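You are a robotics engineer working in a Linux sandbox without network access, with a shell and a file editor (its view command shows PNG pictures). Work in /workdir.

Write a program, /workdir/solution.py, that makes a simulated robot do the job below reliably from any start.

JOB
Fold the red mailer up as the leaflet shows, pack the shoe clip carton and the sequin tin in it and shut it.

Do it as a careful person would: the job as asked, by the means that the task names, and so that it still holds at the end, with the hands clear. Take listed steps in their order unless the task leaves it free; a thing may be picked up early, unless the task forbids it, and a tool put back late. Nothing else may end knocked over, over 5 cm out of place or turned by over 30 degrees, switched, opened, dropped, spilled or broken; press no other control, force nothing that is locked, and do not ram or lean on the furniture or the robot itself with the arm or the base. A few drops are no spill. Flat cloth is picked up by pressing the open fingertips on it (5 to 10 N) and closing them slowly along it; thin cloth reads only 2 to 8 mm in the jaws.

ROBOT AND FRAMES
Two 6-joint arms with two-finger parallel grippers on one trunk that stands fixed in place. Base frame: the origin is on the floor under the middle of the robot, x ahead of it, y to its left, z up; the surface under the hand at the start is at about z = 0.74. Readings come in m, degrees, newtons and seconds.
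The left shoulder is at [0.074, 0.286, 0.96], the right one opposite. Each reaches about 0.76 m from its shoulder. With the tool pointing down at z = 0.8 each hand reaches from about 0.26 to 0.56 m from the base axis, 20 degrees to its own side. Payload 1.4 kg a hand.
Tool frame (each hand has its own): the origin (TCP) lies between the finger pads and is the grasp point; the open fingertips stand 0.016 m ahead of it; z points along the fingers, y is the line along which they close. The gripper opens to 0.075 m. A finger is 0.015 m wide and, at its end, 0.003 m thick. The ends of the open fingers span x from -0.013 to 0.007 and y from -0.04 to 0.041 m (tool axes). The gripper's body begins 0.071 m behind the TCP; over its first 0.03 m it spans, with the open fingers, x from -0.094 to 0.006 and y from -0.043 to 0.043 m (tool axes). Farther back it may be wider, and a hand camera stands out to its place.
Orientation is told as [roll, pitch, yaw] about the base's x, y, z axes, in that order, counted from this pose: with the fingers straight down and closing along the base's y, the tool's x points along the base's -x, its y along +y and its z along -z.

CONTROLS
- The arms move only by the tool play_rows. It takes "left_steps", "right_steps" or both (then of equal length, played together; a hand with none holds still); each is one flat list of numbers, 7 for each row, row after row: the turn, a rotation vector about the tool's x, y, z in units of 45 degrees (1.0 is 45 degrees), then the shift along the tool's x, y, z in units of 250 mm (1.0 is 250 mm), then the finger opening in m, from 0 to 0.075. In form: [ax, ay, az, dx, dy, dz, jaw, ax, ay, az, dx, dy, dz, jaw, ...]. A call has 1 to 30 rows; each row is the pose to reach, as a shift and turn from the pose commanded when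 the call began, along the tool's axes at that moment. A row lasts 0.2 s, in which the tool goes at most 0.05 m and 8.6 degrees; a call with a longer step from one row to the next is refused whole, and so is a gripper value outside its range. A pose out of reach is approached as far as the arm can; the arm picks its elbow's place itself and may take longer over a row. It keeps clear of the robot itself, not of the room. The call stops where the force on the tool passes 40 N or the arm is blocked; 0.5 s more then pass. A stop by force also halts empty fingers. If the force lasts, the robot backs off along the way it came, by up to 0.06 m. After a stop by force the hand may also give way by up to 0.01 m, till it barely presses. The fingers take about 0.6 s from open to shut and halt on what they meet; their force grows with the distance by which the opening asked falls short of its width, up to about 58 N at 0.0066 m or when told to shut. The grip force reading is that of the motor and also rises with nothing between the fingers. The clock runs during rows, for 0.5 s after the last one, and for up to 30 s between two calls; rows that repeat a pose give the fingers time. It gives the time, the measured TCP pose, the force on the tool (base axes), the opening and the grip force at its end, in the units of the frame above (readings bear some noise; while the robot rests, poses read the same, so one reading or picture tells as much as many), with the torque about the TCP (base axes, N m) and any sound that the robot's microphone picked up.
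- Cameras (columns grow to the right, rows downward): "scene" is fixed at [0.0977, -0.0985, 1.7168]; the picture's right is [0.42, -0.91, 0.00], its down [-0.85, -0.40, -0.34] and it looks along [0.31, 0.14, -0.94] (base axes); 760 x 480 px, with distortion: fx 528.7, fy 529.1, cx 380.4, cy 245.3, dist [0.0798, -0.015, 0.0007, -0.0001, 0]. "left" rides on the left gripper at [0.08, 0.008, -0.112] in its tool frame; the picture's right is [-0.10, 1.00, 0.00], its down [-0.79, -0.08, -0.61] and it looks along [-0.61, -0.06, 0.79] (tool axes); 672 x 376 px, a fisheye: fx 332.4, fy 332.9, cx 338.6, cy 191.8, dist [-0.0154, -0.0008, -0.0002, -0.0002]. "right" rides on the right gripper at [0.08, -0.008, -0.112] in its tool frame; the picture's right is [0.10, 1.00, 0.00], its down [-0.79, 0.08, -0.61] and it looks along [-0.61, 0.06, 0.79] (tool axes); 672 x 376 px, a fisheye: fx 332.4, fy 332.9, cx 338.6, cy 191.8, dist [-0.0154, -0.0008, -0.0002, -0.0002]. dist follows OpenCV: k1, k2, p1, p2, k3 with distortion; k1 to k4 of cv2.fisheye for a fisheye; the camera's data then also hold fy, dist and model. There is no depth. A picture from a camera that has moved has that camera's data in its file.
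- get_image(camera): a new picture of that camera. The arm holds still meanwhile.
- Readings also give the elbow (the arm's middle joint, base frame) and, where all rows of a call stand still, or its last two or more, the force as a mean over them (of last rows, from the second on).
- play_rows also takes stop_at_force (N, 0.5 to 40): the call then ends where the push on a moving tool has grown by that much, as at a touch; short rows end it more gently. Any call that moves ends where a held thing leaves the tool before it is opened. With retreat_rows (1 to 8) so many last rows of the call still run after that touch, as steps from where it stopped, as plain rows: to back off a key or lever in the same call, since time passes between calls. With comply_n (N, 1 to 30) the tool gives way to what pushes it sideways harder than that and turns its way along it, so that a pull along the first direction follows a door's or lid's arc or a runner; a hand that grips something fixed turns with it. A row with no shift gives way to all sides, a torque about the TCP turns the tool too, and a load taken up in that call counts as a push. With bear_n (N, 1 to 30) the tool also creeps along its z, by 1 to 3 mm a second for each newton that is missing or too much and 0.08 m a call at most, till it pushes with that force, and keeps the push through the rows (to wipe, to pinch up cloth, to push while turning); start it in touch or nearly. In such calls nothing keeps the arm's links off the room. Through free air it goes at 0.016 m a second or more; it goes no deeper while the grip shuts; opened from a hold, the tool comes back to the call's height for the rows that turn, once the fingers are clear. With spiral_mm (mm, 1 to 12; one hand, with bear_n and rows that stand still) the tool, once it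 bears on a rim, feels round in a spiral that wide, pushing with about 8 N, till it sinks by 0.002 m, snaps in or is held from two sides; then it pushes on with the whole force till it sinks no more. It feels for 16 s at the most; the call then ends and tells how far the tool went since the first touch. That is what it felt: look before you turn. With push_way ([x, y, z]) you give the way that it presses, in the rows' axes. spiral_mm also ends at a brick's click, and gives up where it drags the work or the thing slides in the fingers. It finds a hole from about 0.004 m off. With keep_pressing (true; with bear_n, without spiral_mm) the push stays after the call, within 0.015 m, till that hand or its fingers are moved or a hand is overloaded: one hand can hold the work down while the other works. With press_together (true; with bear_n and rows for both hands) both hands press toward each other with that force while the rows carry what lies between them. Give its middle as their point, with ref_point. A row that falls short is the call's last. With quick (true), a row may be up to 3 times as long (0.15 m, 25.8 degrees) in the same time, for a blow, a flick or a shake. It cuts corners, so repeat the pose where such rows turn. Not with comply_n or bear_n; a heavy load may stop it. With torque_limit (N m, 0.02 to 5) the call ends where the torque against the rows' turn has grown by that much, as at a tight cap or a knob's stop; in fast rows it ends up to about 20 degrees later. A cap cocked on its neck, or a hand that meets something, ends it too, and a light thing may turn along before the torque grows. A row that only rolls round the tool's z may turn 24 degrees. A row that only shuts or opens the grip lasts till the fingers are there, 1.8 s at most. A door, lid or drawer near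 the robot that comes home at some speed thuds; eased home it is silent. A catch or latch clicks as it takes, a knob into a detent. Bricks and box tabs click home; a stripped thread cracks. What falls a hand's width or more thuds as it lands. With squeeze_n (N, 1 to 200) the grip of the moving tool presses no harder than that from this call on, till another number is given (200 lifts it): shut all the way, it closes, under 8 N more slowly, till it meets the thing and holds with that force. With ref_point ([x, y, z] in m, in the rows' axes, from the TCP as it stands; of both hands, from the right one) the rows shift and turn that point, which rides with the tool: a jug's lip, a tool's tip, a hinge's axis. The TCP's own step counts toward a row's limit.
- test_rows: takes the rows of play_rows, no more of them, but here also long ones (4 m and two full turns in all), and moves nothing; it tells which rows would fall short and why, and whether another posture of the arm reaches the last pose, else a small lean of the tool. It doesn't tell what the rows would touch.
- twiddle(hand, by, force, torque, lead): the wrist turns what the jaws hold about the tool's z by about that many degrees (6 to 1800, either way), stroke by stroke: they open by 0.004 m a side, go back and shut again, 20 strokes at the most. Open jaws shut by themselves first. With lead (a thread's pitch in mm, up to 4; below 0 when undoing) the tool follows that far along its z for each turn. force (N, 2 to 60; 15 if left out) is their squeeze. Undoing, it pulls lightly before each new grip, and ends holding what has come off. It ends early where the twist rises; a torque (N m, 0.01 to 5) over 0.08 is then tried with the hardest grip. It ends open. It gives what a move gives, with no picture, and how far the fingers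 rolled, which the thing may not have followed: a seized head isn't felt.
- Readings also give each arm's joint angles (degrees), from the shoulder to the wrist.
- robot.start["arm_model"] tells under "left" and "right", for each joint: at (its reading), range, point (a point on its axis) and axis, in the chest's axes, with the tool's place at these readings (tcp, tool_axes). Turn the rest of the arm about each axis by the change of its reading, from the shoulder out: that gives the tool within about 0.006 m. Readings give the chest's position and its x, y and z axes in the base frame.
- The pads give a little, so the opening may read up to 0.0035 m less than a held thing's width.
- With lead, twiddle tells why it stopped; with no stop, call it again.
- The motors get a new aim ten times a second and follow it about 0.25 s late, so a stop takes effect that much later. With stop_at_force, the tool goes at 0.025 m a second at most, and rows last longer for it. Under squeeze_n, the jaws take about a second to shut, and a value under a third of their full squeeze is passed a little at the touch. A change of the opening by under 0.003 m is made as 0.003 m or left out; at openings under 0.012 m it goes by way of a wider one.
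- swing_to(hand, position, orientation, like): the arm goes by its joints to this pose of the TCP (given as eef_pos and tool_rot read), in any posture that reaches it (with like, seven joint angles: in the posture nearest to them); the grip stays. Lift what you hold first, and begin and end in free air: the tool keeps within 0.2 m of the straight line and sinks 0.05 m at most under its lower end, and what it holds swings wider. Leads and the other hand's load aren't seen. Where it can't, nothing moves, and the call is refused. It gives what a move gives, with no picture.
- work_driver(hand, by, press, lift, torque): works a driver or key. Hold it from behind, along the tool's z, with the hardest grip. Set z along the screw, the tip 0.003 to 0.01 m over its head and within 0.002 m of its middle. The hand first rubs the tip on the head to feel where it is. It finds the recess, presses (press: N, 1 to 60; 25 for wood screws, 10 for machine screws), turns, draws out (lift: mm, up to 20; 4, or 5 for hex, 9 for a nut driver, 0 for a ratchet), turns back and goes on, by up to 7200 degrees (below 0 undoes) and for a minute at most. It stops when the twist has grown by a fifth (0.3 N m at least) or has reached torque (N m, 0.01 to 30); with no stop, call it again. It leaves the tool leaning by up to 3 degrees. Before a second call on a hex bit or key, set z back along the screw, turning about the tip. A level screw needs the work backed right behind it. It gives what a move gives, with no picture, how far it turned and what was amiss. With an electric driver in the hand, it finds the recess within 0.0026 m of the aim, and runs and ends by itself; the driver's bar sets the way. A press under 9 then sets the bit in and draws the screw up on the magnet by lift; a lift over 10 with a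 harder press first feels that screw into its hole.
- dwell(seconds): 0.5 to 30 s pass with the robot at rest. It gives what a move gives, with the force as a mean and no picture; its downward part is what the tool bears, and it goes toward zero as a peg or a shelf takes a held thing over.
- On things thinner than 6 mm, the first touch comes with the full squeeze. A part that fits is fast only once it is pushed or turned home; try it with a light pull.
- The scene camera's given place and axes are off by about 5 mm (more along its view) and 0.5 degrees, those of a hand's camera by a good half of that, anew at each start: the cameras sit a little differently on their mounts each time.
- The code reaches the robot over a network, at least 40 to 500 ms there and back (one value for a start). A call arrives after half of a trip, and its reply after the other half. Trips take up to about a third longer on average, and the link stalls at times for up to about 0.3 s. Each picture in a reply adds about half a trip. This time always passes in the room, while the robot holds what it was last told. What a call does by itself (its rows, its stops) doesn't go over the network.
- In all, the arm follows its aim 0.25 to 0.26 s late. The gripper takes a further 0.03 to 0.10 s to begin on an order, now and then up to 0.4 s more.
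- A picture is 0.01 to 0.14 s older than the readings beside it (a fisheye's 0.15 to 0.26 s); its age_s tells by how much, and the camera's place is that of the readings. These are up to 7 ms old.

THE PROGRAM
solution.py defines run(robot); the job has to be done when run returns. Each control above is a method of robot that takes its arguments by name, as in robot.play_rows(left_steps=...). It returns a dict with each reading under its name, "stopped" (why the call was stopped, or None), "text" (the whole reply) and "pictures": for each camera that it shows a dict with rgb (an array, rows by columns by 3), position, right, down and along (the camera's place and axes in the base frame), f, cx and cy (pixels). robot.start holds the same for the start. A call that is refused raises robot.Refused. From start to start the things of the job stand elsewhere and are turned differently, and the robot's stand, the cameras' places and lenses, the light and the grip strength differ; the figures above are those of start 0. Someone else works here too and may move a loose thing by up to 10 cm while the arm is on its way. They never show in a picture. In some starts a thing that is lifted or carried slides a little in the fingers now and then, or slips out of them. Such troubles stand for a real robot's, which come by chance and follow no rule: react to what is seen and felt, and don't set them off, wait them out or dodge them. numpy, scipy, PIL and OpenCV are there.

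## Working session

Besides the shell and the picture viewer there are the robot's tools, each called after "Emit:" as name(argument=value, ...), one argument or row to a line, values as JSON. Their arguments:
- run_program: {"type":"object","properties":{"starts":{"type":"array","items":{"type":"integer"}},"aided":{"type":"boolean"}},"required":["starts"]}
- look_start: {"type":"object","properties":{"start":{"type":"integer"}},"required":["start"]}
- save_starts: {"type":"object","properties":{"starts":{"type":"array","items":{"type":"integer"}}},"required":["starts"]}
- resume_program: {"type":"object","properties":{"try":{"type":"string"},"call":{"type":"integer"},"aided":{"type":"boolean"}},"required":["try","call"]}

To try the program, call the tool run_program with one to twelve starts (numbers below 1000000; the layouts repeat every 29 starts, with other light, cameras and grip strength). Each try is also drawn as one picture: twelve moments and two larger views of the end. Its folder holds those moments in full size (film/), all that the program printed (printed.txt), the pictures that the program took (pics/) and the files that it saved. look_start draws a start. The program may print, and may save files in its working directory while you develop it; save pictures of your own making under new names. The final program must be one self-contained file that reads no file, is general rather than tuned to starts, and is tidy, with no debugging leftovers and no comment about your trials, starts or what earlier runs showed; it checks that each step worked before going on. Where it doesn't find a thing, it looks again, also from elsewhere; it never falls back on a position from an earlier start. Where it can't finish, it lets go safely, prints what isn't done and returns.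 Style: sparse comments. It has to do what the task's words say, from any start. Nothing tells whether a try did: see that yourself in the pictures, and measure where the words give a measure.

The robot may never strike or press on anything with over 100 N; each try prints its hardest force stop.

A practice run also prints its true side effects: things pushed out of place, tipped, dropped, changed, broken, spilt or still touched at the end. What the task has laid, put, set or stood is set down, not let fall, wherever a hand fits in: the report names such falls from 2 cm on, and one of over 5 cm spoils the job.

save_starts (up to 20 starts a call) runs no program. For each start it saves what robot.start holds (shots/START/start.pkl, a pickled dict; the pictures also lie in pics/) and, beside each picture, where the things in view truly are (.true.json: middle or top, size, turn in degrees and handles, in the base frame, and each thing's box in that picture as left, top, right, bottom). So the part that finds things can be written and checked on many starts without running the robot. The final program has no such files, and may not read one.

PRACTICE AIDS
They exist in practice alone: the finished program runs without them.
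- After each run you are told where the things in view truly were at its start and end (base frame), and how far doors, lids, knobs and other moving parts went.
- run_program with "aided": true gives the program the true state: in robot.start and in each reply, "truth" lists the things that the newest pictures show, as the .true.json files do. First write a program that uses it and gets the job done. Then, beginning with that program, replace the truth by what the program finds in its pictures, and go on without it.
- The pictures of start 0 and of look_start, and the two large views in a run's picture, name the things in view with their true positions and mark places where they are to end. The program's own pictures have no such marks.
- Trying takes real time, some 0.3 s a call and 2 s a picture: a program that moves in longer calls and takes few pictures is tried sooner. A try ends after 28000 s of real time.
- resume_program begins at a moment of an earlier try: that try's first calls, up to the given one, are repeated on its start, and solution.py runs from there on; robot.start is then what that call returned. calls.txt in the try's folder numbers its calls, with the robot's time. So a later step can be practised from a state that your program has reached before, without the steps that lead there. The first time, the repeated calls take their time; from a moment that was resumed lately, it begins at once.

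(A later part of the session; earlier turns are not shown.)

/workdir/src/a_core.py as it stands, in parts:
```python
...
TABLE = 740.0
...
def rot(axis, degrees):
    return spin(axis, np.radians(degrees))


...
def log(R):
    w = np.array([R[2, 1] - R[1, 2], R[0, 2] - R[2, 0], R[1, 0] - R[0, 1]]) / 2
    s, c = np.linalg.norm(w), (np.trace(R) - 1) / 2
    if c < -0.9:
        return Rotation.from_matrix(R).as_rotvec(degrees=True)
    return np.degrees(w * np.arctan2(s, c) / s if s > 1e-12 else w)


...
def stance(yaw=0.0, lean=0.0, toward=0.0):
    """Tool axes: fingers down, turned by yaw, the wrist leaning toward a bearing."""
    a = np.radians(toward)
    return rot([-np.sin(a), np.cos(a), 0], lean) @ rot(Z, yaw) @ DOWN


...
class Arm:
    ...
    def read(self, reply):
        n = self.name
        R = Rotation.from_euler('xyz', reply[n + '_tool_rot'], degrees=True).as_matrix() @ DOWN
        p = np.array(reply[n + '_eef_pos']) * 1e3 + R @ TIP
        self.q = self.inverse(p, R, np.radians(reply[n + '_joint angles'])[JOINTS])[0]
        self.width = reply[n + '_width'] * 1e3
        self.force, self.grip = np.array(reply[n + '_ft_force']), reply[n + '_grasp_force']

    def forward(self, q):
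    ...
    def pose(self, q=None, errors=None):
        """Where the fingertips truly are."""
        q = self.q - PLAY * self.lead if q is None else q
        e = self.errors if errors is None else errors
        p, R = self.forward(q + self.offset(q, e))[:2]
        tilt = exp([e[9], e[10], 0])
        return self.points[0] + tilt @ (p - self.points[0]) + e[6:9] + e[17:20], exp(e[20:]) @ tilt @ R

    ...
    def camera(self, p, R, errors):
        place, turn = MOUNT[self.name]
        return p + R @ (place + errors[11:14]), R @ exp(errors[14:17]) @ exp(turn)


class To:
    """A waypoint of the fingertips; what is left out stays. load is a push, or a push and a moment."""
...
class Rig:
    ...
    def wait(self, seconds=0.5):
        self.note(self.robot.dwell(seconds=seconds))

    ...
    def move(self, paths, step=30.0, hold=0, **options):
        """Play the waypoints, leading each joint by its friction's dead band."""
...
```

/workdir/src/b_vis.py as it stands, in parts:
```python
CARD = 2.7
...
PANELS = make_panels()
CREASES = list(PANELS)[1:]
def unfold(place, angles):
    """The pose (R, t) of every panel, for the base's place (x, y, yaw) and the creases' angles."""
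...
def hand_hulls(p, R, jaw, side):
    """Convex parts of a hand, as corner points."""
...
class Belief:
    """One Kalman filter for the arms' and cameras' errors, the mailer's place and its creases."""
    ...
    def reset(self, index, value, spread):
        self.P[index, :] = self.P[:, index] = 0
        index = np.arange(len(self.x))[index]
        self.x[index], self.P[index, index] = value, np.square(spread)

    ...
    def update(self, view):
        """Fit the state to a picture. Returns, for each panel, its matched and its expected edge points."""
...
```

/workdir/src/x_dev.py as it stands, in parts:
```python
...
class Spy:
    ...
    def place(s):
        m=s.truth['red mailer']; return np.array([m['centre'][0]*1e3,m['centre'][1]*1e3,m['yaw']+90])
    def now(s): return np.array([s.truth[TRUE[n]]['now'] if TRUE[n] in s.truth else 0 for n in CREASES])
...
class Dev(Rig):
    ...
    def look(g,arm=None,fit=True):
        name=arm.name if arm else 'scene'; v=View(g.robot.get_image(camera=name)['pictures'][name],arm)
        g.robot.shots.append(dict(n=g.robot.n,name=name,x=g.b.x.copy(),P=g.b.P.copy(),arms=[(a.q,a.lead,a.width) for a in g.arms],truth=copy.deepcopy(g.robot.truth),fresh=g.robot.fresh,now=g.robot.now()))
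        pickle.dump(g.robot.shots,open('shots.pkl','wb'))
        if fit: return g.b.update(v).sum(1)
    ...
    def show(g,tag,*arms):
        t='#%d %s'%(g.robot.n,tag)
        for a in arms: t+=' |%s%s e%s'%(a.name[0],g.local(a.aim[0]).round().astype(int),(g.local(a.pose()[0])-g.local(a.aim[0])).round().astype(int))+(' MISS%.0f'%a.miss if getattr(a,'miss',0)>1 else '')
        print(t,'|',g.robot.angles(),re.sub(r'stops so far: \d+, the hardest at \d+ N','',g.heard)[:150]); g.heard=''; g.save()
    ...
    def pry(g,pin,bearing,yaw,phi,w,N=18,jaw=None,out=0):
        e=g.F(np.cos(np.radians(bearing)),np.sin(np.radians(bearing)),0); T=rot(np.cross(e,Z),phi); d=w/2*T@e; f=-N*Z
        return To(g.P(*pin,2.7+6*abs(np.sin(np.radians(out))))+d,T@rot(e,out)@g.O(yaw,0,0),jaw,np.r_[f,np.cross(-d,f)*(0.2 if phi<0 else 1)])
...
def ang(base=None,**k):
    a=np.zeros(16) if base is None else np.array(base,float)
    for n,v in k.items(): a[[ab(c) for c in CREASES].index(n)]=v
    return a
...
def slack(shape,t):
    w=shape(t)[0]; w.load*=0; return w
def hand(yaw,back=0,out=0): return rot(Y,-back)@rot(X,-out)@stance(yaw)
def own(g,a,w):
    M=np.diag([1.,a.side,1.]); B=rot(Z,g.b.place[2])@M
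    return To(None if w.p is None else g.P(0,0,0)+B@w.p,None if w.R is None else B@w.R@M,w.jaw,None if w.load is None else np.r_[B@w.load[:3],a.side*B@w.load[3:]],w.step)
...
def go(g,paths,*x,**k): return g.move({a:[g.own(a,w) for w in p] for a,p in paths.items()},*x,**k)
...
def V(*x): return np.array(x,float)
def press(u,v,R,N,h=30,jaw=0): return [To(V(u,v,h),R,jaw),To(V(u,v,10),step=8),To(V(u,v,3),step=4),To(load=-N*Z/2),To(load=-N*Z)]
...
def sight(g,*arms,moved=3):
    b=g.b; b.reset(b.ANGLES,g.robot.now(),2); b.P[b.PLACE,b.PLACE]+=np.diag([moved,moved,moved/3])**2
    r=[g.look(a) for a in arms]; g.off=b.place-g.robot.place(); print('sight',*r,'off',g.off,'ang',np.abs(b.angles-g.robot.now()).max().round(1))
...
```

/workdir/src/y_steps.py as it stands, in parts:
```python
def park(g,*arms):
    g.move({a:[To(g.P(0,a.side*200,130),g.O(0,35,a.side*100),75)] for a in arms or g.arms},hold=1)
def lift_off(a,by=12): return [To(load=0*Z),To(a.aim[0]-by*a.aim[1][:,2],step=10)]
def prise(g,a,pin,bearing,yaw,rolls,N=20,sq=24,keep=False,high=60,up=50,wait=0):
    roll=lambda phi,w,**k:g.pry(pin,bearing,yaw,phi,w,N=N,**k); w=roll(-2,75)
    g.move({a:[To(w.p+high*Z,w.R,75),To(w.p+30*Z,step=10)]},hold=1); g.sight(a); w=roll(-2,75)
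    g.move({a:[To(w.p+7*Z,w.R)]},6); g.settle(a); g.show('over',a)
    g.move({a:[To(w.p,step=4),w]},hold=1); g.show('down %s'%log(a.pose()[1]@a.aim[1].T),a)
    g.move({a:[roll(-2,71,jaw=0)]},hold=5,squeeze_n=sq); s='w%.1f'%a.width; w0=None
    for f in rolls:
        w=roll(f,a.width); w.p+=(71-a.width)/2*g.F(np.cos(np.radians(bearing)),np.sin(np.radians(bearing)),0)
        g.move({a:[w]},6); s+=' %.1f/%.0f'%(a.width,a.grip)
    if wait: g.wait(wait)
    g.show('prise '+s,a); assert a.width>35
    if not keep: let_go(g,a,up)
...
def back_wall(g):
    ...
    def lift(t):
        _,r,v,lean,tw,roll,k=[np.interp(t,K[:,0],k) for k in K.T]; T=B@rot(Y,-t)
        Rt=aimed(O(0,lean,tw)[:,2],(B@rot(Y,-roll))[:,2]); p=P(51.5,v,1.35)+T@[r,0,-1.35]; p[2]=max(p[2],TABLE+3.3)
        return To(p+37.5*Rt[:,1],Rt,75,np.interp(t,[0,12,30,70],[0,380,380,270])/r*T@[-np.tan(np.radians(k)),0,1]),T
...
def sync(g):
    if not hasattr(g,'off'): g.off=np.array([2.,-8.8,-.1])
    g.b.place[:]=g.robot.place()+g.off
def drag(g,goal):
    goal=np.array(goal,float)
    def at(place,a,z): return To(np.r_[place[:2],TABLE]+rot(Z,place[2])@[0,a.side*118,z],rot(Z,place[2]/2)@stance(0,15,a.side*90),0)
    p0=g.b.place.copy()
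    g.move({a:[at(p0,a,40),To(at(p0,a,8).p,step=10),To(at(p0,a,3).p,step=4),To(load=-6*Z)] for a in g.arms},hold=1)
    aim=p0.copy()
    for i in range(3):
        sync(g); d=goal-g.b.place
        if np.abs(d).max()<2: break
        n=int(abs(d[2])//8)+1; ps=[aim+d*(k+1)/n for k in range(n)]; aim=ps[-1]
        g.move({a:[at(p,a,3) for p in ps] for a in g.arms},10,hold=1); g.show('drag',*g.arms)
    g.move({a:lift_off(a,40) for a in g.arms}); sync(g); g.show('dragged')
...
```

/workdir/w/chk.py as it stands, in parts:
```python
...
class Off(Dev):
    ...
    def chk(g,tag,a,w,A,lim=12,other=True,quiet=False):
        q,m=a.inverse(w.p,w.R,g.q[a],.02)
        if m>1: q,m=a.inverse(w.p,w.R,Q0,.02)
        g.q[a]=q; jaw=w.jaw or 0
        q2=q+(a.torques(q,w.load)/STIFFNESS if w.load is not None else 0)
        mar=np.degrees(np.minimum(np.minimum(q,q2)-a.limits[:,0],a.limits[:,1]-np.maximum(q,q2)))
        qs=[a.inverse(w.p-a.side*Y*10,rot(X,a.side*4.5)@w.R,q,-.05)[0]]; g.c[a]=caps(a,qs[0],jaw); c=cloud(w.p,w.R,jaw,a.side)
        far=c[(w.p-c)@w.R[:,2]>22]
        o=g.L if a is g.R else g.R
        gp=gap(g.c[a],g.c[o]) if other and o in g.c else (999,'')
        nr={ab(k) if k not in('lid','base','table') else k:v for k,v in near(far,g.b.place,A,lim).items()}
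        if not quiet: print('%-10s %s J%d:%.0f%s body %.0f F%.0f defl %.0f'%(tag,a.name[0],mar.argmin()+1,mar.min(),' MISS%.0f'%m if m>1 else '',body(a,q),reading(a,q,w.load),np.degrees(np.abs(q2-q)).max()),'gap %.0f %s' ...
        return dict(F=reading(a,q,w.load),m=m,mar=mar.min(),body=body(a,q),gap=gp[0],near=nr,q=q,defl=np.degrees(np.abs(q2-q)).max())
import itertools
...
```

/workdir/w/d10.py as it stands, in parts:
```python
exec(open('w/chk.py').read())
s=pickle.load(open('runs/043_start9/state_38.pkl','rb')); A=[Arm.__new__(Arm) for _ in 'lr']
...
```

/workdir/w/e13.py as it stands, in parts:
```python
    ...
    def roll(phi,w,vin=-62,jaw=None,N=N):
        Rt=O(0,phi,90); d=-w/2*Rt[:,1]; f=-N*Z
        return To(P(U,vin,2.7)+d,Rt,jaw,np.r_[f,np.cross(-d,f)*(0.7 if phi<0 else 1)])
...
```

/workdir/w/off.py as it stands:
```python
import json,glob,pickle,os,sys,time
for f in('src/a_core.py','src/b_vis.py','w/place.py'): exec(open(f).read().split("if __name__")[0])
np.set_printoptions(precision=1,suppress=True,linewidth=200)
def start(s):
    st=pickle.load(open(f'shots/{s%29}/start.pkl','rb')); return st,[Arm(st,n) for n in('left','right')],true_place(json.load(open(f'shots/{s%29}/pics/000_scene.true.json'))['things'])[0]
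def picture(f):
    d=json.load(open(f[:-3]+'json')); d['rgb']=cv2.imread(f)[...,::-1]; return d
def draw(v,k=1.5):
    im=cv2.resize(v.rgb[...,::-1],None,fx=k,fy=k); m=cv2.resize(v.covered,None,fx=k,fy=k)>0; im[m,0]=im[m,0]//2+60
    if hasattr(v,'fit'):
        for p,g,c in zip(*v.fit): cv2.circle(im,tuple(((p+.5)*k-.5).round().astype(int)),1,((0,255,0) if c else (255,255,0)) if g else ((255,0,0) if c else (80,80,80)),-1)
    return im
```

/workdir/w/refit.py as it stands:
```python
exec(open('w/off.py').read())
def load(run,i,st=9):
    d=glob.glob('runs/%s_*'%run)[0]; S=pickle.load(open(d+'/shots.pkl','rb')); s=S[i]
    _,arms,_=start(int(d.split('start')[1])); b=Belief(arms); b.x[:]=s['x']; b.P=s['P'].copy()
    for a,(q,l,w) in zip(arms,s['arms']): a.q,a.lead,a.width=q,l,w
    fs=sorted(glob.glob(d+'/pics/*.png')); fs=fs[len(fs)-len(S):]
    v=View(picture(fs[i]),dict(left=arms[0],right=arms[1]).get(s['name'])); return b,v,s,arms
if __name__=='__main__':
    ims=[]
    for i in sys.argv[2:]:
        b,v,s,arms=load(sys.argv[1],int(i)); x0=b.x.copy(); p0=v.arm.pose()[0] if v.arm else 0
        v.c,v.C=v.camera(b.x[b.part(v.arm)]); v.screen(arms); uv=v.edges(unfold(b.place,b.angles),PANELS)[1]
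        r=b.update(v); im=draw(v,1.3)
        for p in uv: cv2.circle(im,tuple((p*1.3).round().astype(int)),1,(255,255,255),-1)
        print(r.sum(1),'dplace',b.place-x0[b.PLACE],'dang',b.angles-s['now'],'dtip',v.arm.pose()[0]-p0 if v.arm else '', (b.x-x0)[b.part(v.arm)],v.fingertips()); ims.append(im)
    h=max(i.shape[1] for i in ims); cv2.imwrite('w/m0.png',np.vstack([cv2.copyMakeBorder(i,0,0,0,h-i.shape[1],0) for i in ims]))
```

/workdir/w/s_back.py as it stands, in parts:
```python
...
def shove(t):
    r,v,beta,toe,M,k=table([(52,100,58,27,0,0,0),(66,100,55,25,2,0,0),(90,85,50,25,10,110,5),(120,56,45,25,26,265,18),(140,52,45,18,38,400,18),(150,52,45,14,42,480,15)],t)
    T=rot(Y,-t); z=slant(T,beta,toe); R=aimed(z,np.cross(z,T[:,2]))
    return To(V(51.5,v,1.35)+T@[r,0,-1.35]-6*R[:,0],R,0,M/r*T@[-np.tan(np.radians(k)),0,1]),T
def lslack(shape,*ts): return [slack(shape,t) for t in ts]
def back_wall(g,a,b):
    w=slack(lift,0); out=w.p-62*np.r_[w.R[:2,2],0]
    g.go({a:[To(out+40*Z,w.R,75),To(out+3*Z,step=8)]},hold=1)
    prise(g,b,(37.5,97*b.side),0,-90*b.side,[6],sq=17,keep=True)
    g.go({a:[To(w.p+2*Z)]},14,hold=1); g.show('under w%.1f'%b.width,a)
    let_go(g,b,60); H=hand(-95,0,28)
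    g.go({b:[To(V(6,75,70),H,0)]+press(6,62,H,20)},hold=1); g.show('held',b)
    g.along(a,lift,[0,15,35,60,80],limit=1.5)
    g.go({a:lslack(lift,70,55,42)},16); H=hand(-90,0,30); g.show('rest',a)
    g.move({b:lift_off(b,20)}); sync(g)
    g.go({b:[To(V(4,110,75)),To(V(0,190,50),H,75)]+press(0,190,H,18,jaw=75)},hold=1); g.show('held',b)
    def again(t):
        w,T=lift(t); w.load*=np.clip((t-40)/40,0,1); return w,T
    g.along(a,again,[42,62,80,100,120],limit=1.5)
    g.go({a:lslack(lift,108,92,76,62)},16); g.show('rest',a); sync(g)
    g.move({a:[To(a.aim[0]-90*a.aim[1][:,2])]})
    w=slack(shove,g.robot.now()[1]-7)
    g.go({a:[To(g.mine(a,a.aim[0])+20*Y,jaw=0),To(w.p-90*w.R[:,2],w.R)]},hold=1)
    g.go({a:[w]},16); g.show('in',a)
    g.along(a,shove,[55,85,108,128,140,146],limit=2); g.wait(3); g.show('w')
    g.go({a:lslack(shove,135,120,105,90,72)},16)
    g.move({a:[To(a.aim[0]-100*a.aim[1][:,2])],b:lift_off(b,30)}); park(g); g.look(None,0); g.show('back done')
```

View /workdir/w/m0.png

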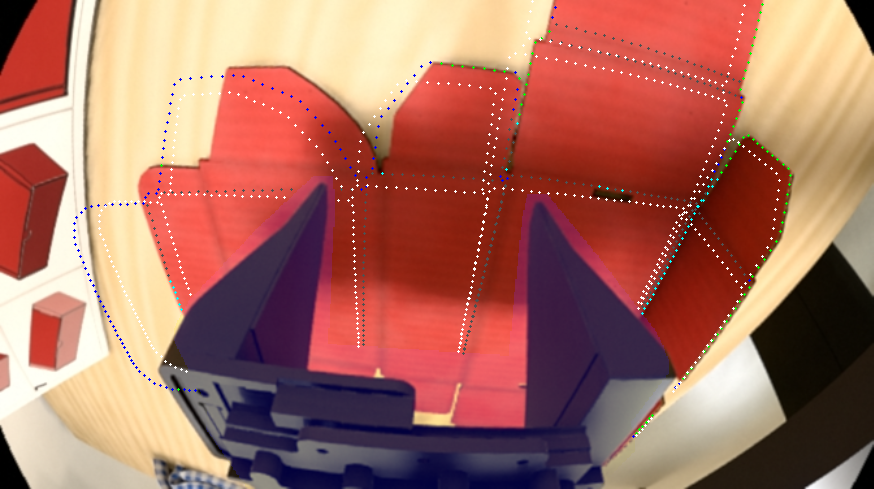

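```bash
cd /workdir; cat runs/050_start9/pics/082_right.json | tr -d ' \n' | cut -c1-600; echo; cat > w/d12.py <<'EOF'
__name__='x'; exec(open('w/refit.py').read())
b,v,s,arms=load('050',0); a=v.arm; print(np.degrees(a.q),a.lead,a.errors, np.sqrt(np.diag(b.P))[23:46])
m=s['truth']['red mailer']; print(m['centre'],m['yaw'],b.place)
print('read vs fk',v.given[0],a.camera(*a.forward(a.q)[:2],np.zeros(23))[0],log(v.given[1]@a.camera(*a.forward(a.q)[:2],np.zeros(23))[1].T))
p0,R0=a.pose(); b.reset(b.PLACE,b.place.copy(),.1); b.reset(b.ANGLES,s['now'],.3); Belief.LOCAL=np.array([12,12,12,3,3,3.])
for k in range(2):
    r=b.update(v); print(r.sum(1),a.pose()[0]-p0,log(a.pose()[1]@R0.T))
cv2.imwrite('w/m0.png',draw(v,1.3))
EOF
python w/d12.py
```

```text
{"position":[0.5361,-0.1387,0.9006],"right":[-0.9266,-0.3598,0.1095],"down":[-0.2277,0.7685,0.5981],"along":[-0.2993,0.5292,-0.794],"f":332.4,"cx":338.6,"cy":191.8,"fy":332.9,"dist":[-0.0154,-0.0008,-0.0002,-0.0002],"model":"fisheye","age_s":0.255}

[ 32.7  78.5  22.1  85.9  89.6 -73. ] [ 1.  1. -1. -1.  1.  1.] [ -0.2   0.5  -0.2  -4.9  -1.    1.8 -19.9 -10.9   1.6  -0.8  -1.    2.4   2.8  -4.8  -0.1  -0.   -0.2   0.4   0.1   0.7   0.2  -0.1   0. ] [0.4 0.7 0.5 0.5 0.2 0.3 3.9 3.8 3.1 0.3 0.4 0.4 0.5 0.4 0.1 0.1 0.2 0.6 0.6 0.4 0.1 0.1 0.1]
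[0.392, 0.01, 0.742] -76.0 [394.    1.2  13.9]
read vs fk [ 536.1 -138.7  900.6] [ 535.3 -138.3  901.5] [ 0.2 -0.1  0. ]
[185 204] [ 7.1  5.5 15.8] [ 2.4 -4.6  0.2]
[185 204] [ 7.1  5.5 15.8] [ 2.5 -4.6  0.2]
```

```bash
cd /workdir; python - <<'EOF'
s=open('w/chk.py').read()
s=s.replace("        if not quiet: print(","        wr=a.forward(q)[3]; ext=np.linalg.norm(wr[2]-wr[1])+np.linalg.norm(wr[3]-wr[2])-np.linalg.norm(wr[3]-wr[1])\n        if not quiet: print(")
s=s.replace("'gap %.0f %s'%gp if gp[0]<60 else '',nr)","'gap %.0f %s'%gp if gp[0]<60 else '','EXT%.0f'%ext if ext<70 else '',nr)").replace("return dict(F=","return dict(ext=ext,F=")
open('w/chk.py','w').write(s)
s=open('src/y_steps.py').read()
s=s.replace("keep=False,high=60,up=50,wait=0):","keep=False,high=60,up=50,wait=0,out=0):").replace("g.pry(pin,bearing,yaw,phi,w,N=N,**k); w=roll(-2,75)\n    g.move({a:[To(w.p+high","g.pry(pin,bearing,yaw,phi,w,N=N,out=out,**k); w=roll(-2,75)\n    g.move({a:[To(w.p+high").replace("To(w.p+30*Z,step=10)]},hold=1)","To(w.p+30*Z,step=10)]},hold=2)")
open('src/y_steps.py','w').write(s)
EOF
sed -i 's/prise(g,b,(37.5,97\*b.side),0,-90\*b.side,\[6\],sq=17,keep=True)/prise(g,b,(37.5,92*b.side),0,-90*b.side,[6],sq=17,keep=True,out=-22*b.side)/' w/s_back.py
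cat > w/d11.py <<'EOF'
exec(open('w/chk.py').read()); exec(open('w/s_back.py').read())
g=Off((392,10,14)); g.chk('t0',L,g.own(L,lift(0)[0]),ang(fr=86))
for o in(0,15,22,30): g.chk('ear%d'%o,R,g.pry((36.5,-95),0,90,-2,75,jaw=75,out=o),ang(fr=86))
g.chk('hold',R,g.own(R,To(V(6,62,3),hand(-95,0,28),0,-20*Z)),ang(fr=86,ba=80),20)
for t in(30,45,70,80): g.chk('t%d'%t,L,g.own(L,lift(t)[0]),ang(fr=86,ba=t))
for t in(52,66,90): g.chk('s%d'%t,L,g.own(L,shove(t)[0]),ang(fr=86,ba=t),20)
EOF
python w/d11.py; (cat w/s_back.py; cat <<'EOF'
def run(robot):
    g=Dev(robot); L,R=g.arms; sync(g)
    back_wall(g,L,R)
EOF
) > w/e34.py; ./mk w/e34.py 048 55
```

```text
t0         l J4:27 body 139 F14 defl 0   {'lid': 6, 'lbe': 8, 'lw': 2, 'table': 5}
ear0       r J4:24 body 238 F37 defl 6 gap 34 rackA/fing EXT26 {}
ear15      r J4:33 body 245 F31 defl 6 gap 53 rackA/fing EXT44 {}
ear22      r J4:35 body 249 F30 defl 6  EXT50 {}
ear30      r J6:37 body 253 F30 defl 6  EXT56 {}
hold       r J6:41 body 167 F28 defl 6   {'ba': 19, 'lid': 17, 'rfe': 19, 'rbe': 16, 'rw': 13}
t30        l J5:37 body 148 F17 defl 3 gap 56 fing/rackA  {'lid': 8, 'lw': 0}
t45        l J5:31 body 144 F17 defl 3 gap 30 fing/rackA  {'lid': 4, 'lw': 0}
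t70        l J5:27 body 121 F16 defl 3 gap 39 slope/rackC  {'lid': 0, 'tu': 3, 'lw': 0}
t80        l J5:27 body 106 F16 defl 2 gap 45 slope/rackC  {'lid': 1, 'tu': 3, 'lw': 0}
s52        l J5:19 body 242 F24 defl 0  EXT56 {'lid': 1, 'lw': 0, 'table': 14}
s66        l J5:21 body 204 F19 defl 0   {'lid': 1, 'lw': 1}
s90        l J5:24 body 158 F17 defl 1 gap 45 fing/rackA  {'lid': 5, 'lw': 5}
```

Emit:
resume_program(
  try="runs/048_start9",
  call=55,
  aided=true,
)

```text
start 9: the program ran to its end; ended at 204 s after 38 calls; force stops 0; side effects: none; picture: runs/051_start9/film.png
truly, at the start (base frame, m): red mailer middle [0.381, 0.036, 0.741], turned -85.0 degrees; shoe clip carton middle [0.395, -0.337, 0.748], turned -159.0 degrees; red mailer inside top [0.385, 0.037, 0.743], turned -85.0 degrees; sequin tin middle [0.462, 0.338, 0.748], turned -87.0 degrees; red mailer right front ear middle [0.311, -0.078, 0.741], turned to -0.0 degrees (shut 90.0, open 0.0); red mailer right outer wall middle [0.391, -0.081, 0.741], turned to -0.0 degrees (shut 90.0, open 0.0); red mailer right wall top middle [0.394, -0.114, 0.741], turned to -0.0 degrees (shut 90.0, open 0.0); red mailer front wall middle [0.301, 0.029, 0.741], turned to 0.0 degrees (shut 90.0, open 0.0); red mailer right inner wall middle [0.397, -0.146, 0.741], turned to -0.0 degrees (shut 90.0, open 0.0); red mailer right back ear middle [0.47, -0.064, 0.741], turned to 0.0 degrees (shut 90.0, open 0.0); red mailer left front ear middle [0.293, 0.137, 0.741], turned to -0.0 degrees (shut 90.0, open 0.0); red mailer left outer wall middle [0.371, 0.154, 0.741], turned to -0.0 degrees (shut 90.0, open 0.0); red mailer left wall top middle [0.368, 0.187, 0.741], turned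 to -0.0 degrees (shut 90.0, open 0.0); red mailer left inner wall middle [0.365, 0.219, 0.741], turned to -0.0 degrees (shut 90.0, open 0.0); red mailer back wall middle [0.462, 0.043, 0.741], turned to -0.0 degrees (shut 90.0, open 0.0); red mailer left back ear middle [0.451, 0.15, 0.741], turned to 0.0 degrees (shut 90.0, open 0.0)
truly, at the end (base frame, m): red mailer middle [0.377, 0.003, 0.742], turned -72.0 degrees; shoe clip carton middle [0.395, -0.337, 0.748], turned -159.0 degrees; red mailer inside top [0.381, 0.005, 0.743], turned -72.0 degrees; sequin tin middle [0.462, 0.338, 0.748], turned -87.0 degrees; red mailer left lid wing middle [0.414, 0.119, 0.849], turned to 1.3 degrees (shut 90.0, open 0.0); red mailer right lid wing middle [0.474, -0.069, 0.849], turned to 1.2 degrees (shut 90.0, open 0.0); red mailer right inner wall middle [0.433, -0.171, 0.741], turned to 0.3 degrees (shut 90.0, open 0.0); red mailer left inner wall middle [0.321, 0.178, 0.742], turned to -0.1 degrees (shut 90.0, open 0.0); red mailer right wall top middle [0.423, -0.14, 0.742], turned to -0.2 degrees (shut 90.0, open 0.0); red mailer left wall top middle [0.331, 0.147, 0.742], turned to 0.1 degrees (shut 90.0, open 0.0); red mailer right front ear middle [0.354, -0.116, 0.769], turned to -11.3 degrees (shut 90.0, open 0.0); red mailer right back ear middle [0.464, -0.081, 0.769], turned to -1.1 degrees (shut 90.0, open 0.0); red mailer left back ear middle [0.399, 0.123, 0.769], turned to -1.1 degrees (shut 90.0, open 0.0); red mailer left front ear middle [0.289, 0.088, 0.769], turned to -11.3 degrees (shut 90.0, open 0.0); red mailer right outer wall middle [0.413, -0.109, 0.742], turned to -0.1 degrees (shut 90.0, open 0.0); red mailer left outer wall middle [0.341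, 0.116, 0.742], turned to 0.0 degrees (shut 90.0, open 0.0)
truly, parts that move: red mailer right front ear turns from 90 (shut) to 0 (open) degrees: -0 at the start, -11.4 to -0 on the way, -11.3 at the end; red mailer right outer wall turns from 90 (shut) to 0 (open) degrees: -0 at the start, -0.2 to 6.1 on the way, -0.1 at the end; red mailer right wall top turns from 90 (shut) to 0 (open) degrees: -0 at the start, -0.3 to 0.5 on the way, -0.2 at the end; red mailer front wall turns from 90 (shut) to 0 (open) degrees: 0 at the start, 0 to 85.6 on the way, 85.2 at the end; red mailer right inner wall turns from 90 (shut) to 0 (open) degrees: -0 at the start, -0 to 0.4 on the way, 0.3 at the end; red mailer right back ear turns from 90 (shut) to 0 (open) degrees: 0 at the start, -5.7 to 3.9 on the way, -1.1 at the end; red mailer left front ear turns from 90 (shut) to 0 (open) degrees: -0 at the start, -11.4 to -0 on the way, -11.3 at the end; red mailer left outer wall turns from 90 (shut) to 0 (open) degrees: -0 at the start, -0.8 to 0.1 on the way, 0 at the end
 0.5] |r[ 75 -92   4] e[-4 -1 -2] | fr~86 lfe~-11 rfe=-11 box(392 10 14) 
#65 prise w55.8 51.5/15 |r[ 73 -92   8] e[ 6 -3 -3] | fr~86 ba=9 lfe~-11 rfe=-11 box(393 10 14) 
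#66 under w51.5 |l[158  51  41] e[-1  3 -3] | fr~86 ba=9 lfe~-11 lw=2 rfe=-11 ro=2 box(394 10 14) z4 t2 
#68 held |r[  6 -62   3] e[-6 -1  2] | fr=85 ba=9 lfe~-11 lw=8 rfe=-11 ro=2 box(391 13 11) z2 t1 
#69 15 x[0.5 0.2 0. ] F[ 0.6 -0.2  2.4] |l[145  47  61] e[-5 -2 -2] | fr=85 ba=11 lfe~-11 lw=10 rfe=-11 rbe=4 ro=6 box(392 13 11) z8 t5 
#70 35 x[1.  0.6 0.6] F[ 0.1 -0.2  2.4] |l[117  45  88] e[-3  0 -5] | fr=85 ba=26 li=5 lfe~-11 lw=14 rfe=-11 rbe=4 ro=6 box(392 13 11) z9 t6 
#71 60 x[ 0.9 -0.4 -0.2] F[ 0.4 -0.9  2.1] |l[ 72  51 108] e[-4  1  0] | fr=85 ba=63 li=6 lfe~-11 lw=8 rfe=-11 box(392 14 11) 
#72 80 x[1.4 0.1 0.6] F[ 0.1 -1.1  2.9] |l[ 34  57 111] e[ 5  0 -1] | fr=85 ba=74 li=3 tu=-2 lfe~-11 lw=2 rfe=-11 box(389 14 13) 
#73 rest |l[105  46  95] e[ 0  2 -4] | fr=85 ba=48 li=3 lfe~-11 lw=4 rfe=-11 box(388 14 13) 
#75 held |r[   0 -190    3] e[-1 -5  2] | fr~85 ba=39 li=2 lfe~-11 lw=2 rfe=-11 box(377 3 18) z4 t2 
#76 62 x[-0.1  0.1 -0.2] F[-0.8 -0.6  0.7] |l[ 68  52 108] e[-1 -1  1] | fr~85 ba=59 li=4 lfe~-11 lw=4 rfe=-11 box(377 3 18) z4 t2 
#77 80 x[-0.1  0.  -0.5] F[-0.6 -0.4  1.8] |l[ 34  57 111] e[-3  0  0] | fr~85 ba=76 li=4 lfe=-11 rfe=-11 box(377 3 18) z4 t2 
#78 100 x[-0.1 -0.3 -1. ] F[-0.3 -0.3  1.5] |l[ -2  60 103] e[-4  2 -3] | fr~85 ba=98 li=4 lfe=-11 rfe=-11 box(377 3 18) 
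#79 120 x[ 0.8  1.1 -1.5] F[-0.1  0.9  1.3] |l[-34  63  81] e[-3  0 -3] | fr=85 ba~98 li=4 lfe=-11 rfe=-11 box(377 3 18) 
#80 rest |l[ 68  52 108] e[-2  2 -5] | fr~85 ba=63 li=2 lfe~-11 rfe=-11 box(377 3 18) 
#83 in |l[114  57  80] e[-4  0 -2] | fr~85 ba=57 lfe~-11 rfe=-11 box(377 3 18) 
#84 85 x[ 0.4 -0.1 -0.2] F[-0.4 -0.8  0.7] |l[66 50 88] e[-2  1 -3] | fr~85 ba=85 lfe~-11 rfe=-11 box(377 3 18) 
#85 108 x[ 0.4 -0.3 -1.1] F[-1.  -0.7  2.1] |l[38 45 67] e[-8  2 -2] | fr=85 ba=114 lfe=-11 rfe=-11 box(377 3 18) 
#86 128 x[-0.4 -0.6 -2. ] F[-2.7 -0.7  4.1] |l[24 42 47] e[-12   3  -2] | fr=85 ba=136 lfe=-11 rfe~-11 box(377 3 18) 
#87 140 x[ 0.6 -1.2 -2. ] F[-1.9 -1.8  5.9] |l[16 41 39] e[ 4  4 -5] | fr=85 ba=138 lfe=-11 lbe=-5 rfe~-11 rbe=-5 box(377 3 18) 
#88 146 x[ 2.  0. -2.] F[ 0.3 -0.2  6. ] |l[13 41 35] e[10  0 -4] | fr=85 ba=138 lfe=-11 lbe=-5 rfe~-11 rbe=-5 box(377 3 18) 
#89 w | fr=85 ba=138 lfe=-11 lbe=-6 rfe~-11 rbe=-6 box(377 3 18) 
#93 back done | fr~85 ba~79 lfe=-11 rfe=-11 box(377 3 18)
```

```bash
cd /workdir; cat w/s_back.py >> src/y_steps.py; python - <<'EOF'
s=open('src/y_steps.py').read()
s=s.replace("def drag(g,goal):","def drag(g,goal,v=118,H=stance(0,15,90)):").replace("rot(Z,place[2])@[0,a.side*118,z],rot(Z,place[2]/2)@stance(0,15,a.side*90),0)","rot(Z,place[2])@[0,a.side*v,z],rot(Z,place[2])@np.diag([1,a.side,1])@H@np.diag([1,a.side,1]),0)")
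open('src/y_steps.py','w').write(s)
EOF
cat > w/s_ear.py <<'EOF'
def rod(lean,bearing): return stance(bearing-90,lean,bearing)
def against(name,point,R,A,crease,force=0,jaw=0,gap=0,side=-1):
    poses=unfold((0,0,0),A); Rp,t=poses[name]; t=t-TABLE*Z; pan=PANELS[name]; n=side*Rp[:,2]; p=Rp@np.r_[point,side*CARD/2]+t
    f=np.linspace(0,1,60)[:,None,None]
    pts=np.concatenate([(h[:4]*(1-f)+h[4:8]*f).reshape(-1,3) for h in hand_hulls(p,R,jaw,1)[3:]])
    l=(pts-t)@Rp; ins=(l@pan.normals.T<(pan.outline*pan.normals).sum(1)).all(1)
    d=(CARD/2-side*l[ins,2]).max() if ins.any() else 0
    Rc,tc=poses[crease]; c=PANELS[crease]; way=np.cross(Rc@c.axis,p-tc+TABLE*Z-Rc@c.pivot); r=np.linalg.norm(way)
    return To(p+n*(d+gap),R,jaw,-side*force*way/r**2),Rp
def ear_shape(wall,A,e0):
    k=1 if wall=='back' else -1; name='left %s ear'%wall
    def shape(e):
        B=np.array(A); B[CREASES.index(name)]=e
        R=rod(55,np.interp(e,[30,140],[92,122]) if k>0 else np.interp(e,[0,60],[122,112]))
        return against(name,(k*66,85+np.interp(e,[60,130],[36,36])),R,B,name,np.interp(e,[e0,e0+15,e0+35,80],[0,100,100,75]))
    return shape
def ears(g,a,b):
    H=hand(-90,0,25); g.go({b:[To(V(0,110,110),H,45)]+press(0,50,H,14,h=70,jaw=45),a:[To(V(40,215,90),rod(50,95),0)]},hold=1); sync(g); g.show('held',b)
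    for wall in'back','front':
        A=g.robot.now(); e0=A[CREASES.index('%s %s ear'%(a.name,wall))]; s=ear_shape(wall,A,e0); w,T=s(e0); w.load*=0; w.p-=8*T[:,2]
        g.go({a:[To(w.p-60*w.R[:,2],w.R)]}); g.go({a:[w]},10); g.show('at',a)
        g.along(a,s,[e0,30,60,90,120,145],limit=1); g.wait(2); g.show('w',a)
        g.go({a:lslack(s,130,110,90,70)+[To(slack(s,70).p-60*slack(s,70).R[:,2])]},14); g.show('off')
    g.move({b:lift_off(b,70)}); park(g); g.look(None,0); g.show('ears done')
EOF
cat > w/d11.py <<'EOF'
exec(open('w/chk.py').read()); exec(open('w/s_ear.py').read())
g=Off((410,0,0)); A=ang(fr=85,ba=82)
g.chk('drag',R,g.own(R,To(V(0,170,3),hand(-90,0,15),0,-6*Z)),A,30)
g.chk('hold',R,g.own(R,To(V(0,50,3),hand(-90,0,25),45,-14*Z)),A,20)
for wall,k in('back','lbe'),('front','lfe'):
    s=ear_shape(wall,A,0)
    for e in(-11,30,60,90,120,145): w=s(e)[0]; print(w.p,end=' '); g.chk('%s%d'%(k,e),L,g.own(L,w),ang(A,**{k:e}),16)
    A=ang(A,lbe=78)
EOF
python w/d11.py
```

```text
drag       r J6:48 body 178 F17 defl 2   {'lid': 30, 'ri': 25, 'rw': 20, 'table': 27}
hold       r J4:61 body 160 F23 defl 4   {'fr': 11, 'ba': 14, 'lid': 15, 'rfe': 11, 'rbe': 14, 'rw': 15}
[ 72.5 117.9  13. ] lbe-11     l J5:33 body 206 F19 defl 0   {'lbe': 4}
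[ 42.3 120.   17.3] lbe30      l J5:32 body 176 F20 defl 2   {'lbe': 10}
[ 26.  108.8  19.6] lbe60      l J5:34 body 144 F17 defl 2   {'lbe': 15}
[17.9 89.9 20.7] lbe90      l J5:40 body 123 F14 defl 1   {}
[21.1 69.7 20.3] lbe120     l J5:48 body 101 F15 defl 1   {'lw': 9}
[29.4 58.1 19.1] lbe145     l J3:47 body 103 F15 defl 2 gap 60 rackA/rackC  {'ba': 8, 'lbe': 8, 'lw': 2}
[-74.8 117.4  13.9] lfe-11     l J3:20 body 7 F16 defl 0   {}
[-40.1 119.2  16.9] lfe30      l J3:32 body 53 F16 defl 3   {}
[-23.6 106.3  18.3] lfe60      l J3:40 body 76 F15 defl 1   {}
[-16.9  90.2  18.9] lfe90      l J3:42 body 83 F14 defl 1   {}
[-18.2  73.1  18.8] lfe120     l J3:42 body 82 F14 defl 2   {'lfe': 12, 'lbe': 7}
[-26.2  59.8  18.1] lfe145     l J3:40 body 60 F15 defl 2   {'fr': 9, 'lfe': 6, 'lbe': 6}
```

```bash
cd /workdir; sed -i 's/R=rod(55,np.interp(e,\[30,140\],\[92,122\]) if k>0 else np.interp(e,\[0,60\],\[122,112\]))/R=rod(np.interp(e,[60,140],[55,60]),np.interp(e,[30,140],[92,128]) if k>0 else np.interp(e,[0,110],[108,122]))/' w/s_ear.py; sed -i 's/Off((410,0,0))/Off((415,0,0))/' w/d11.py; python w/d11.py | tail -12;  (cat w/s_ear.py; cat <<'EOF'
def run(robot):
    g=Dev(robot); L,R=g.arms; sync(g)
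    drag(g,(415,0,0),170,hand(-90,0,15)); park(g); g.sight(L,R,None)
    ears(g,L,R)
EOF
) > w/e35.py; ./mk w/e35.py 051 93
```

```text
[ 72.5 117.9  13. ] lbe-11     l J5:33 body 211 F20 defl 0   {'lbe': 4}
[ 42.3 120.   17.3] lbe30      l J5:32 body 181 F20 defl 2   {'lbe': 10}
[ 26.  108.9  19.6] lbe60      l J5:35 body 147 F16 defl 2   {'lbe': 15}
[17.9 90.1 20.7] lbe90      l J5:40 body 122 F14 defl 1   {}
[21.2 69.5 20.2] lbe120     l J4:42 body 98 F15 defl 1   {}
[29.9 57.8 19. ] lbe145     l J4:32 body 92 F15 defl 1   {'ba': 13, 'lfe': 14, 'lbe': 13, 'lw': 15}
[-82.1 116.   13.2] lfe-11     l J3:31 body 28 F14 defl 0   {'lfe': 11}
[-40.9 119.7  16.8] lfe30      l J3:37 body 64 F16 defl 3   {}
[-23.5 106.1  18.4] lfe60      l J3:38 body 77 F15 defl 1   {}
[-16.9  90.7  18.9] lfe90      l J3:36 body 75 F15 defl 1   {}
[-18.1  73.3  18.8] lfe120     l J4:34 body 59 F15 defl 2   {'lfe': 10, 'lbe': 14}
[-26.1  59.8  18.1] lfe145     l J4:28 body 50 F15 defl 2   {'fr': 3, 'lfe': 2, 'lbe': 15, 'lo': 16, 'lt': 16, 'li': 16}
```

Emit:
resume_program(
  try="runs/051_start9",
  call=93,
  aided=true,
)

```text
start 9: the program ran to its end; ended at 278 s after 31 calls; force stops 1, the hardest at 40 N; side effects: none; picture: runs/052_start9/film.png
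truly, at the start (base frame, m): red mailer middle [0.381, 0.036, 0.741], turned -85.0 degrees; shoe clip carton middle [0.395, -0.337, 0.748], turned -159.0 degrees; red mailer inside top [0.385, 0.037, 0.743], turned -85.0 degrees; sequin tin middle [0.462, 0.338, 0.748], turned -87.0 degrees; red mailer right front ear middle [0.311, -0.078, 0.741], turned to -0.0 degrees (shut 90.0, open 0.0); red mailer right outer wall middle [0.391, -0.081, 0.741], turned to -0.0 degrees (shut 90.0, open 0.0); red mailer right wall top middle [0.394, -0.114, 0.741], turned to -0.0 degrees (shut 90.0, open 0.0); red mailer front wall middle [0.301, 0.029, 0.741], turned to 0.0 degrees (shut 90.0, open 0.0); red mailer right inner wall middle [0.397, -0.146, 0.741], turned to -0.0 degrees (shut 90.0, open 0.0); red mailer right back ear middle [0.47, -0.064, 0.741], turned to 0.0 degrees (shut 90.0, open 0.0); red mailer left front ear middle [0.293, 0.137, 0.741], turned to -0.0 degrees (shut 90.0, open 0.0); red mailer left outer wall middle [0.371, 0.154, 0.741], turned to -0.0 degrees (shut 90.0, open 0.0); red mailer left wall top middle [0.368, 0.187, 0.741], turned to -0.0 degrees (shut 90.0, open 0.0); red mailer left inner wall middle [0.365, 0.219, 0.741], turned to -0.0 degrees (shut 90.0, open 0.0); red mailer back wall middle [0.462, 0.043, 0.741], turned to -0.0 degrees (shut 90.0, open 0.0); red mailer left back ear middle [0.451, 0.15, 0.741], turned to 0.0 degrees (shut 90.0, open 0.0)
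truly, at the end (base frame, m): red mailer middle [0.429, 0.009, 0.741], turned -102.0 degrees; shoe clip carton middle [0.395, -0.337, 0.748], turned -159.0 degrees; red mailer inside top [0.433, 0.008, 0.743], turned -102.0 degrees; sequin tin middle [0.462, 0.338, 0.748], turned -87.0 degrees; red mailer right lid wing middle [0.485, -0.103, 0.848], turned to 1.1 degrees (shut 90.0, open 0.0); red mailer right inner wall middle [0.393, -0.171, 0.742], turned to 0.1 degrees (shut 90.0, open 0.0); red mailer left inner wall middle [0.466, 0.188, 0.742], turned to 0.3 degrees (shut 90.0, open 0.0); red mailer left lid wing middle [0.525, 0.089, 0.847], turned to -1.1 degrees (shut 90.0, open 0.0); red mailer right wall top middle [0.399, -0.139, 0.742], turned to -0.1 degrees (shut 90.0, open 0.0); red mailer right back ear middle [0.465, -0.108, 0.769], turned to -1.0 degrees (shut 90.0, open 0.0); red mailer left wall top middle [0.459, 0.156, 0.742], turned to 0.3 degrees (shut 90.0, open 0.0); red mailer right front ear middle [0.347, -0.084, 0.768], turned to -11.2 degrees (shut 90.0, open 0.0); red mailer right outer wall middle [0.406, -0.107, 0.742], turned to 0.0 degrees (shut 90.0, open 0.0); red mailer left back ear middle [0.506, 0.102, 0.769], turned to 4.5 degrees (shut 90.0, open 0.0); red mailer left front ear middle [0.39, 0.126, 0.768], turned to -11.6 degrees (shut 90.0, open 0.0); red mailer left outer wall middle [0.453, 0.124, 0.742], turned to 0.1 degrees (shut 90.0, open 0.0)
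truly, parts that move: red mailer right front ear turns from 90 (shut) to 0 (open) degrees: -0 at the start, -11.4 to -0 on the way, -11.2 at the end; red mailer right outer wall turns from 90 (shut) to 0 (open) degrees: -0 at the start, -0.2 to 6.1 on the way, 0 at the end; red mailer right wall top turns from 90 (shut) to 0 (open) degrees: -0 at the start, -0.3 to 0.5 on the way, -0.1 at the end; red mailer front wall turns from 90 (shut) to 0 (open) degrees: 0 at the start, 0 to 85.6 on the way, 77.7 at the end; red mailer right inner wall turns from 90 (shut) to 0 (open) degrees: -0 at the start, -0 to 0.4 on the way, 0.1 at the end; red mailer right back ear turns from 90 (shut) to 0 (open) degrees: 0 at the start, -5.7 to 3.9 on the way, -1 at the end; red mailer left front ear turns from 90 (shut) to 0 (open) degrees: -0 at the start, -16.3 to -0 on the way, -11.6 at the end; red mailer left outer wall turns from 90 (shut) to 0 (open) degrees: -0 at the start, -0.8 to 0.1 on the way, 0.1 at the end
#95 drag |l[ 88 156   3] e[-54  19   0] |r[ -16 -167    3] e[13 -2  0] | fr~85 ba~79 lfe=-11 rfe=-11 box(386 7 13) 
#96 drag |l[127 145   3] e[-54  20   0] |r[ -21 -162    3] e[12 -5  0] | fr~85 ba~79 lfe=-11 rfe=-11 box(406 11 3) 
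#97 drag |l[ 95 156   3] e[-53  12   0] |r[ -14 -166    3] e[11 -3  0] | fr~85 ba~79 lfe=-11 rfe=-11 box(412 12 0) 
#98 dragged | fr~85 ba~79 lfe=-11 rfe=-11 box(421 12 -5) 
sight [288 306] [242 264] [334 345] off [ 1.7 -6.9  0.2] ang 8.3
#103 held |r[  0 -50   3] e[-3 -2  2] | fr=85 ba=71 lfe~-11 rfe=-11 box(432 17 -11) 
#105 at |l[ 95 159  35] e[ 0 -2 -1] MISS67 | fr=85 ba=71 lfe=-11 rfe=-11 box(432 17 -11)  stopped in row 5 (left hand): the force on the tool passed its limit at 40 N (the readings are from after the stop); the commanded pose is now the me
#106 30 x[-0.5 -0.7 -0.2] F[2.5 0.3 1.9] |l[ 46 120  19] e[-1  1  3] | fr=85 ba=71 lfe~-11 rfe=-11 box(432 17 -11) 
#107 60 x[-1.  -0.9  1. ] F[-1.7 -0.8  4.7] |l[ 30 109  24] e[26 13 19] | fr=85 ba=78 lfe=-11 lbe=11 rfe=-11 box(431 16 -11) 
#108 90 x[-1. -1.  1.] F[-3.6 -3.5  9.9] |l[22 90 27] e[25 21 20] | fr=85 ba=82 lfe=-11 lbe=22 rfe=-11 box(430 11 -12) 
#109 120 x[ 0.3  1.  -1. ] F[2.7 1.3 1. ] |l[25 69 26] e[10  6 -6] | fr=85 ba=79 lfe=-11 lbe=5 rfe=-11 box(430 8 -12) 
#110 145 x[ 0.5  1.  -1. ] F[ 2.2  2.  -0.6] |l[34 57 23] e[10  4  2] | fr=85 ba=79 lfe=-11 lbe=5 rfe=-11 box(430 8 -12) 
#111 w |l[34 57 23] e[12  4  2] | fr=85 ba=79 lfe=-11 lbe=5 rfe=-11 box(430 8 -12) 
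#112 off | fr=85 ba=78 lfe=-11 lbe=4 rfe=-11 box(430 8 -12) 
#114 at |l[-90 114  12] e[10 11 -9] | fr=85 ba=78 lfe=-11 lbe~4 rfe=-11 box(430 8 -12) 
#115 30 x[-1. -1. -1.] F[-2.8 -1.2 -0.3] |l[-41 120  17] e[23 10  3] | fr=85 ba=78 lfe=-11 lbe=4 rfe=-11 box(430 8 -12) 
#116 60 x[-1. -1. -1.] F[-2.8 -1.   0.6] |l[-24 106  18] e[10  3  3] | fr=85 ba=78 lfe=-11 lbe=4 rfe=-11 box(430 8 -12) 
#117 90 x[-1.  -1.  -0.1] F[-2.3  0.6  2.7] |l[-17  91  19] e[6 5 0] | fr=85 ba=78 lfe=-11 lbe=4 rfe=-11 box(430 8 -12) 
#118 120 x[-1.  -0.7  0.3] F[-2.5  1.9  2.5] |l[-18  73  19] e[ 0  4 -5] | fr=85 ba=78 lfe=-11 lbe=4 rfe=-11 box(430 8 -12) 
#119 145 x[-1.  -0.   0.8] F[-2.   3.4  2.1] |l[-26  60  18] e[ 0  5 -8] | fr=78 ba=78 lfe=-16 lbe=4 rfe=-11 box(430 8 -12) 
#120 w |l[-26  60  18] e[ 0  5 -8] | fr=78 ba=78 lfe=-15 lbe=4 rfe=-11 box(429 9 -12) 
#121 off | fr=78 ba=78 lfe=-12 lbe=4 rfe=-11 box(429 9 -12) 
#124 ears done | fr~78 ba~78 lfe=-12 lbe=4 rfe=-11 box(429 9 -12)
```

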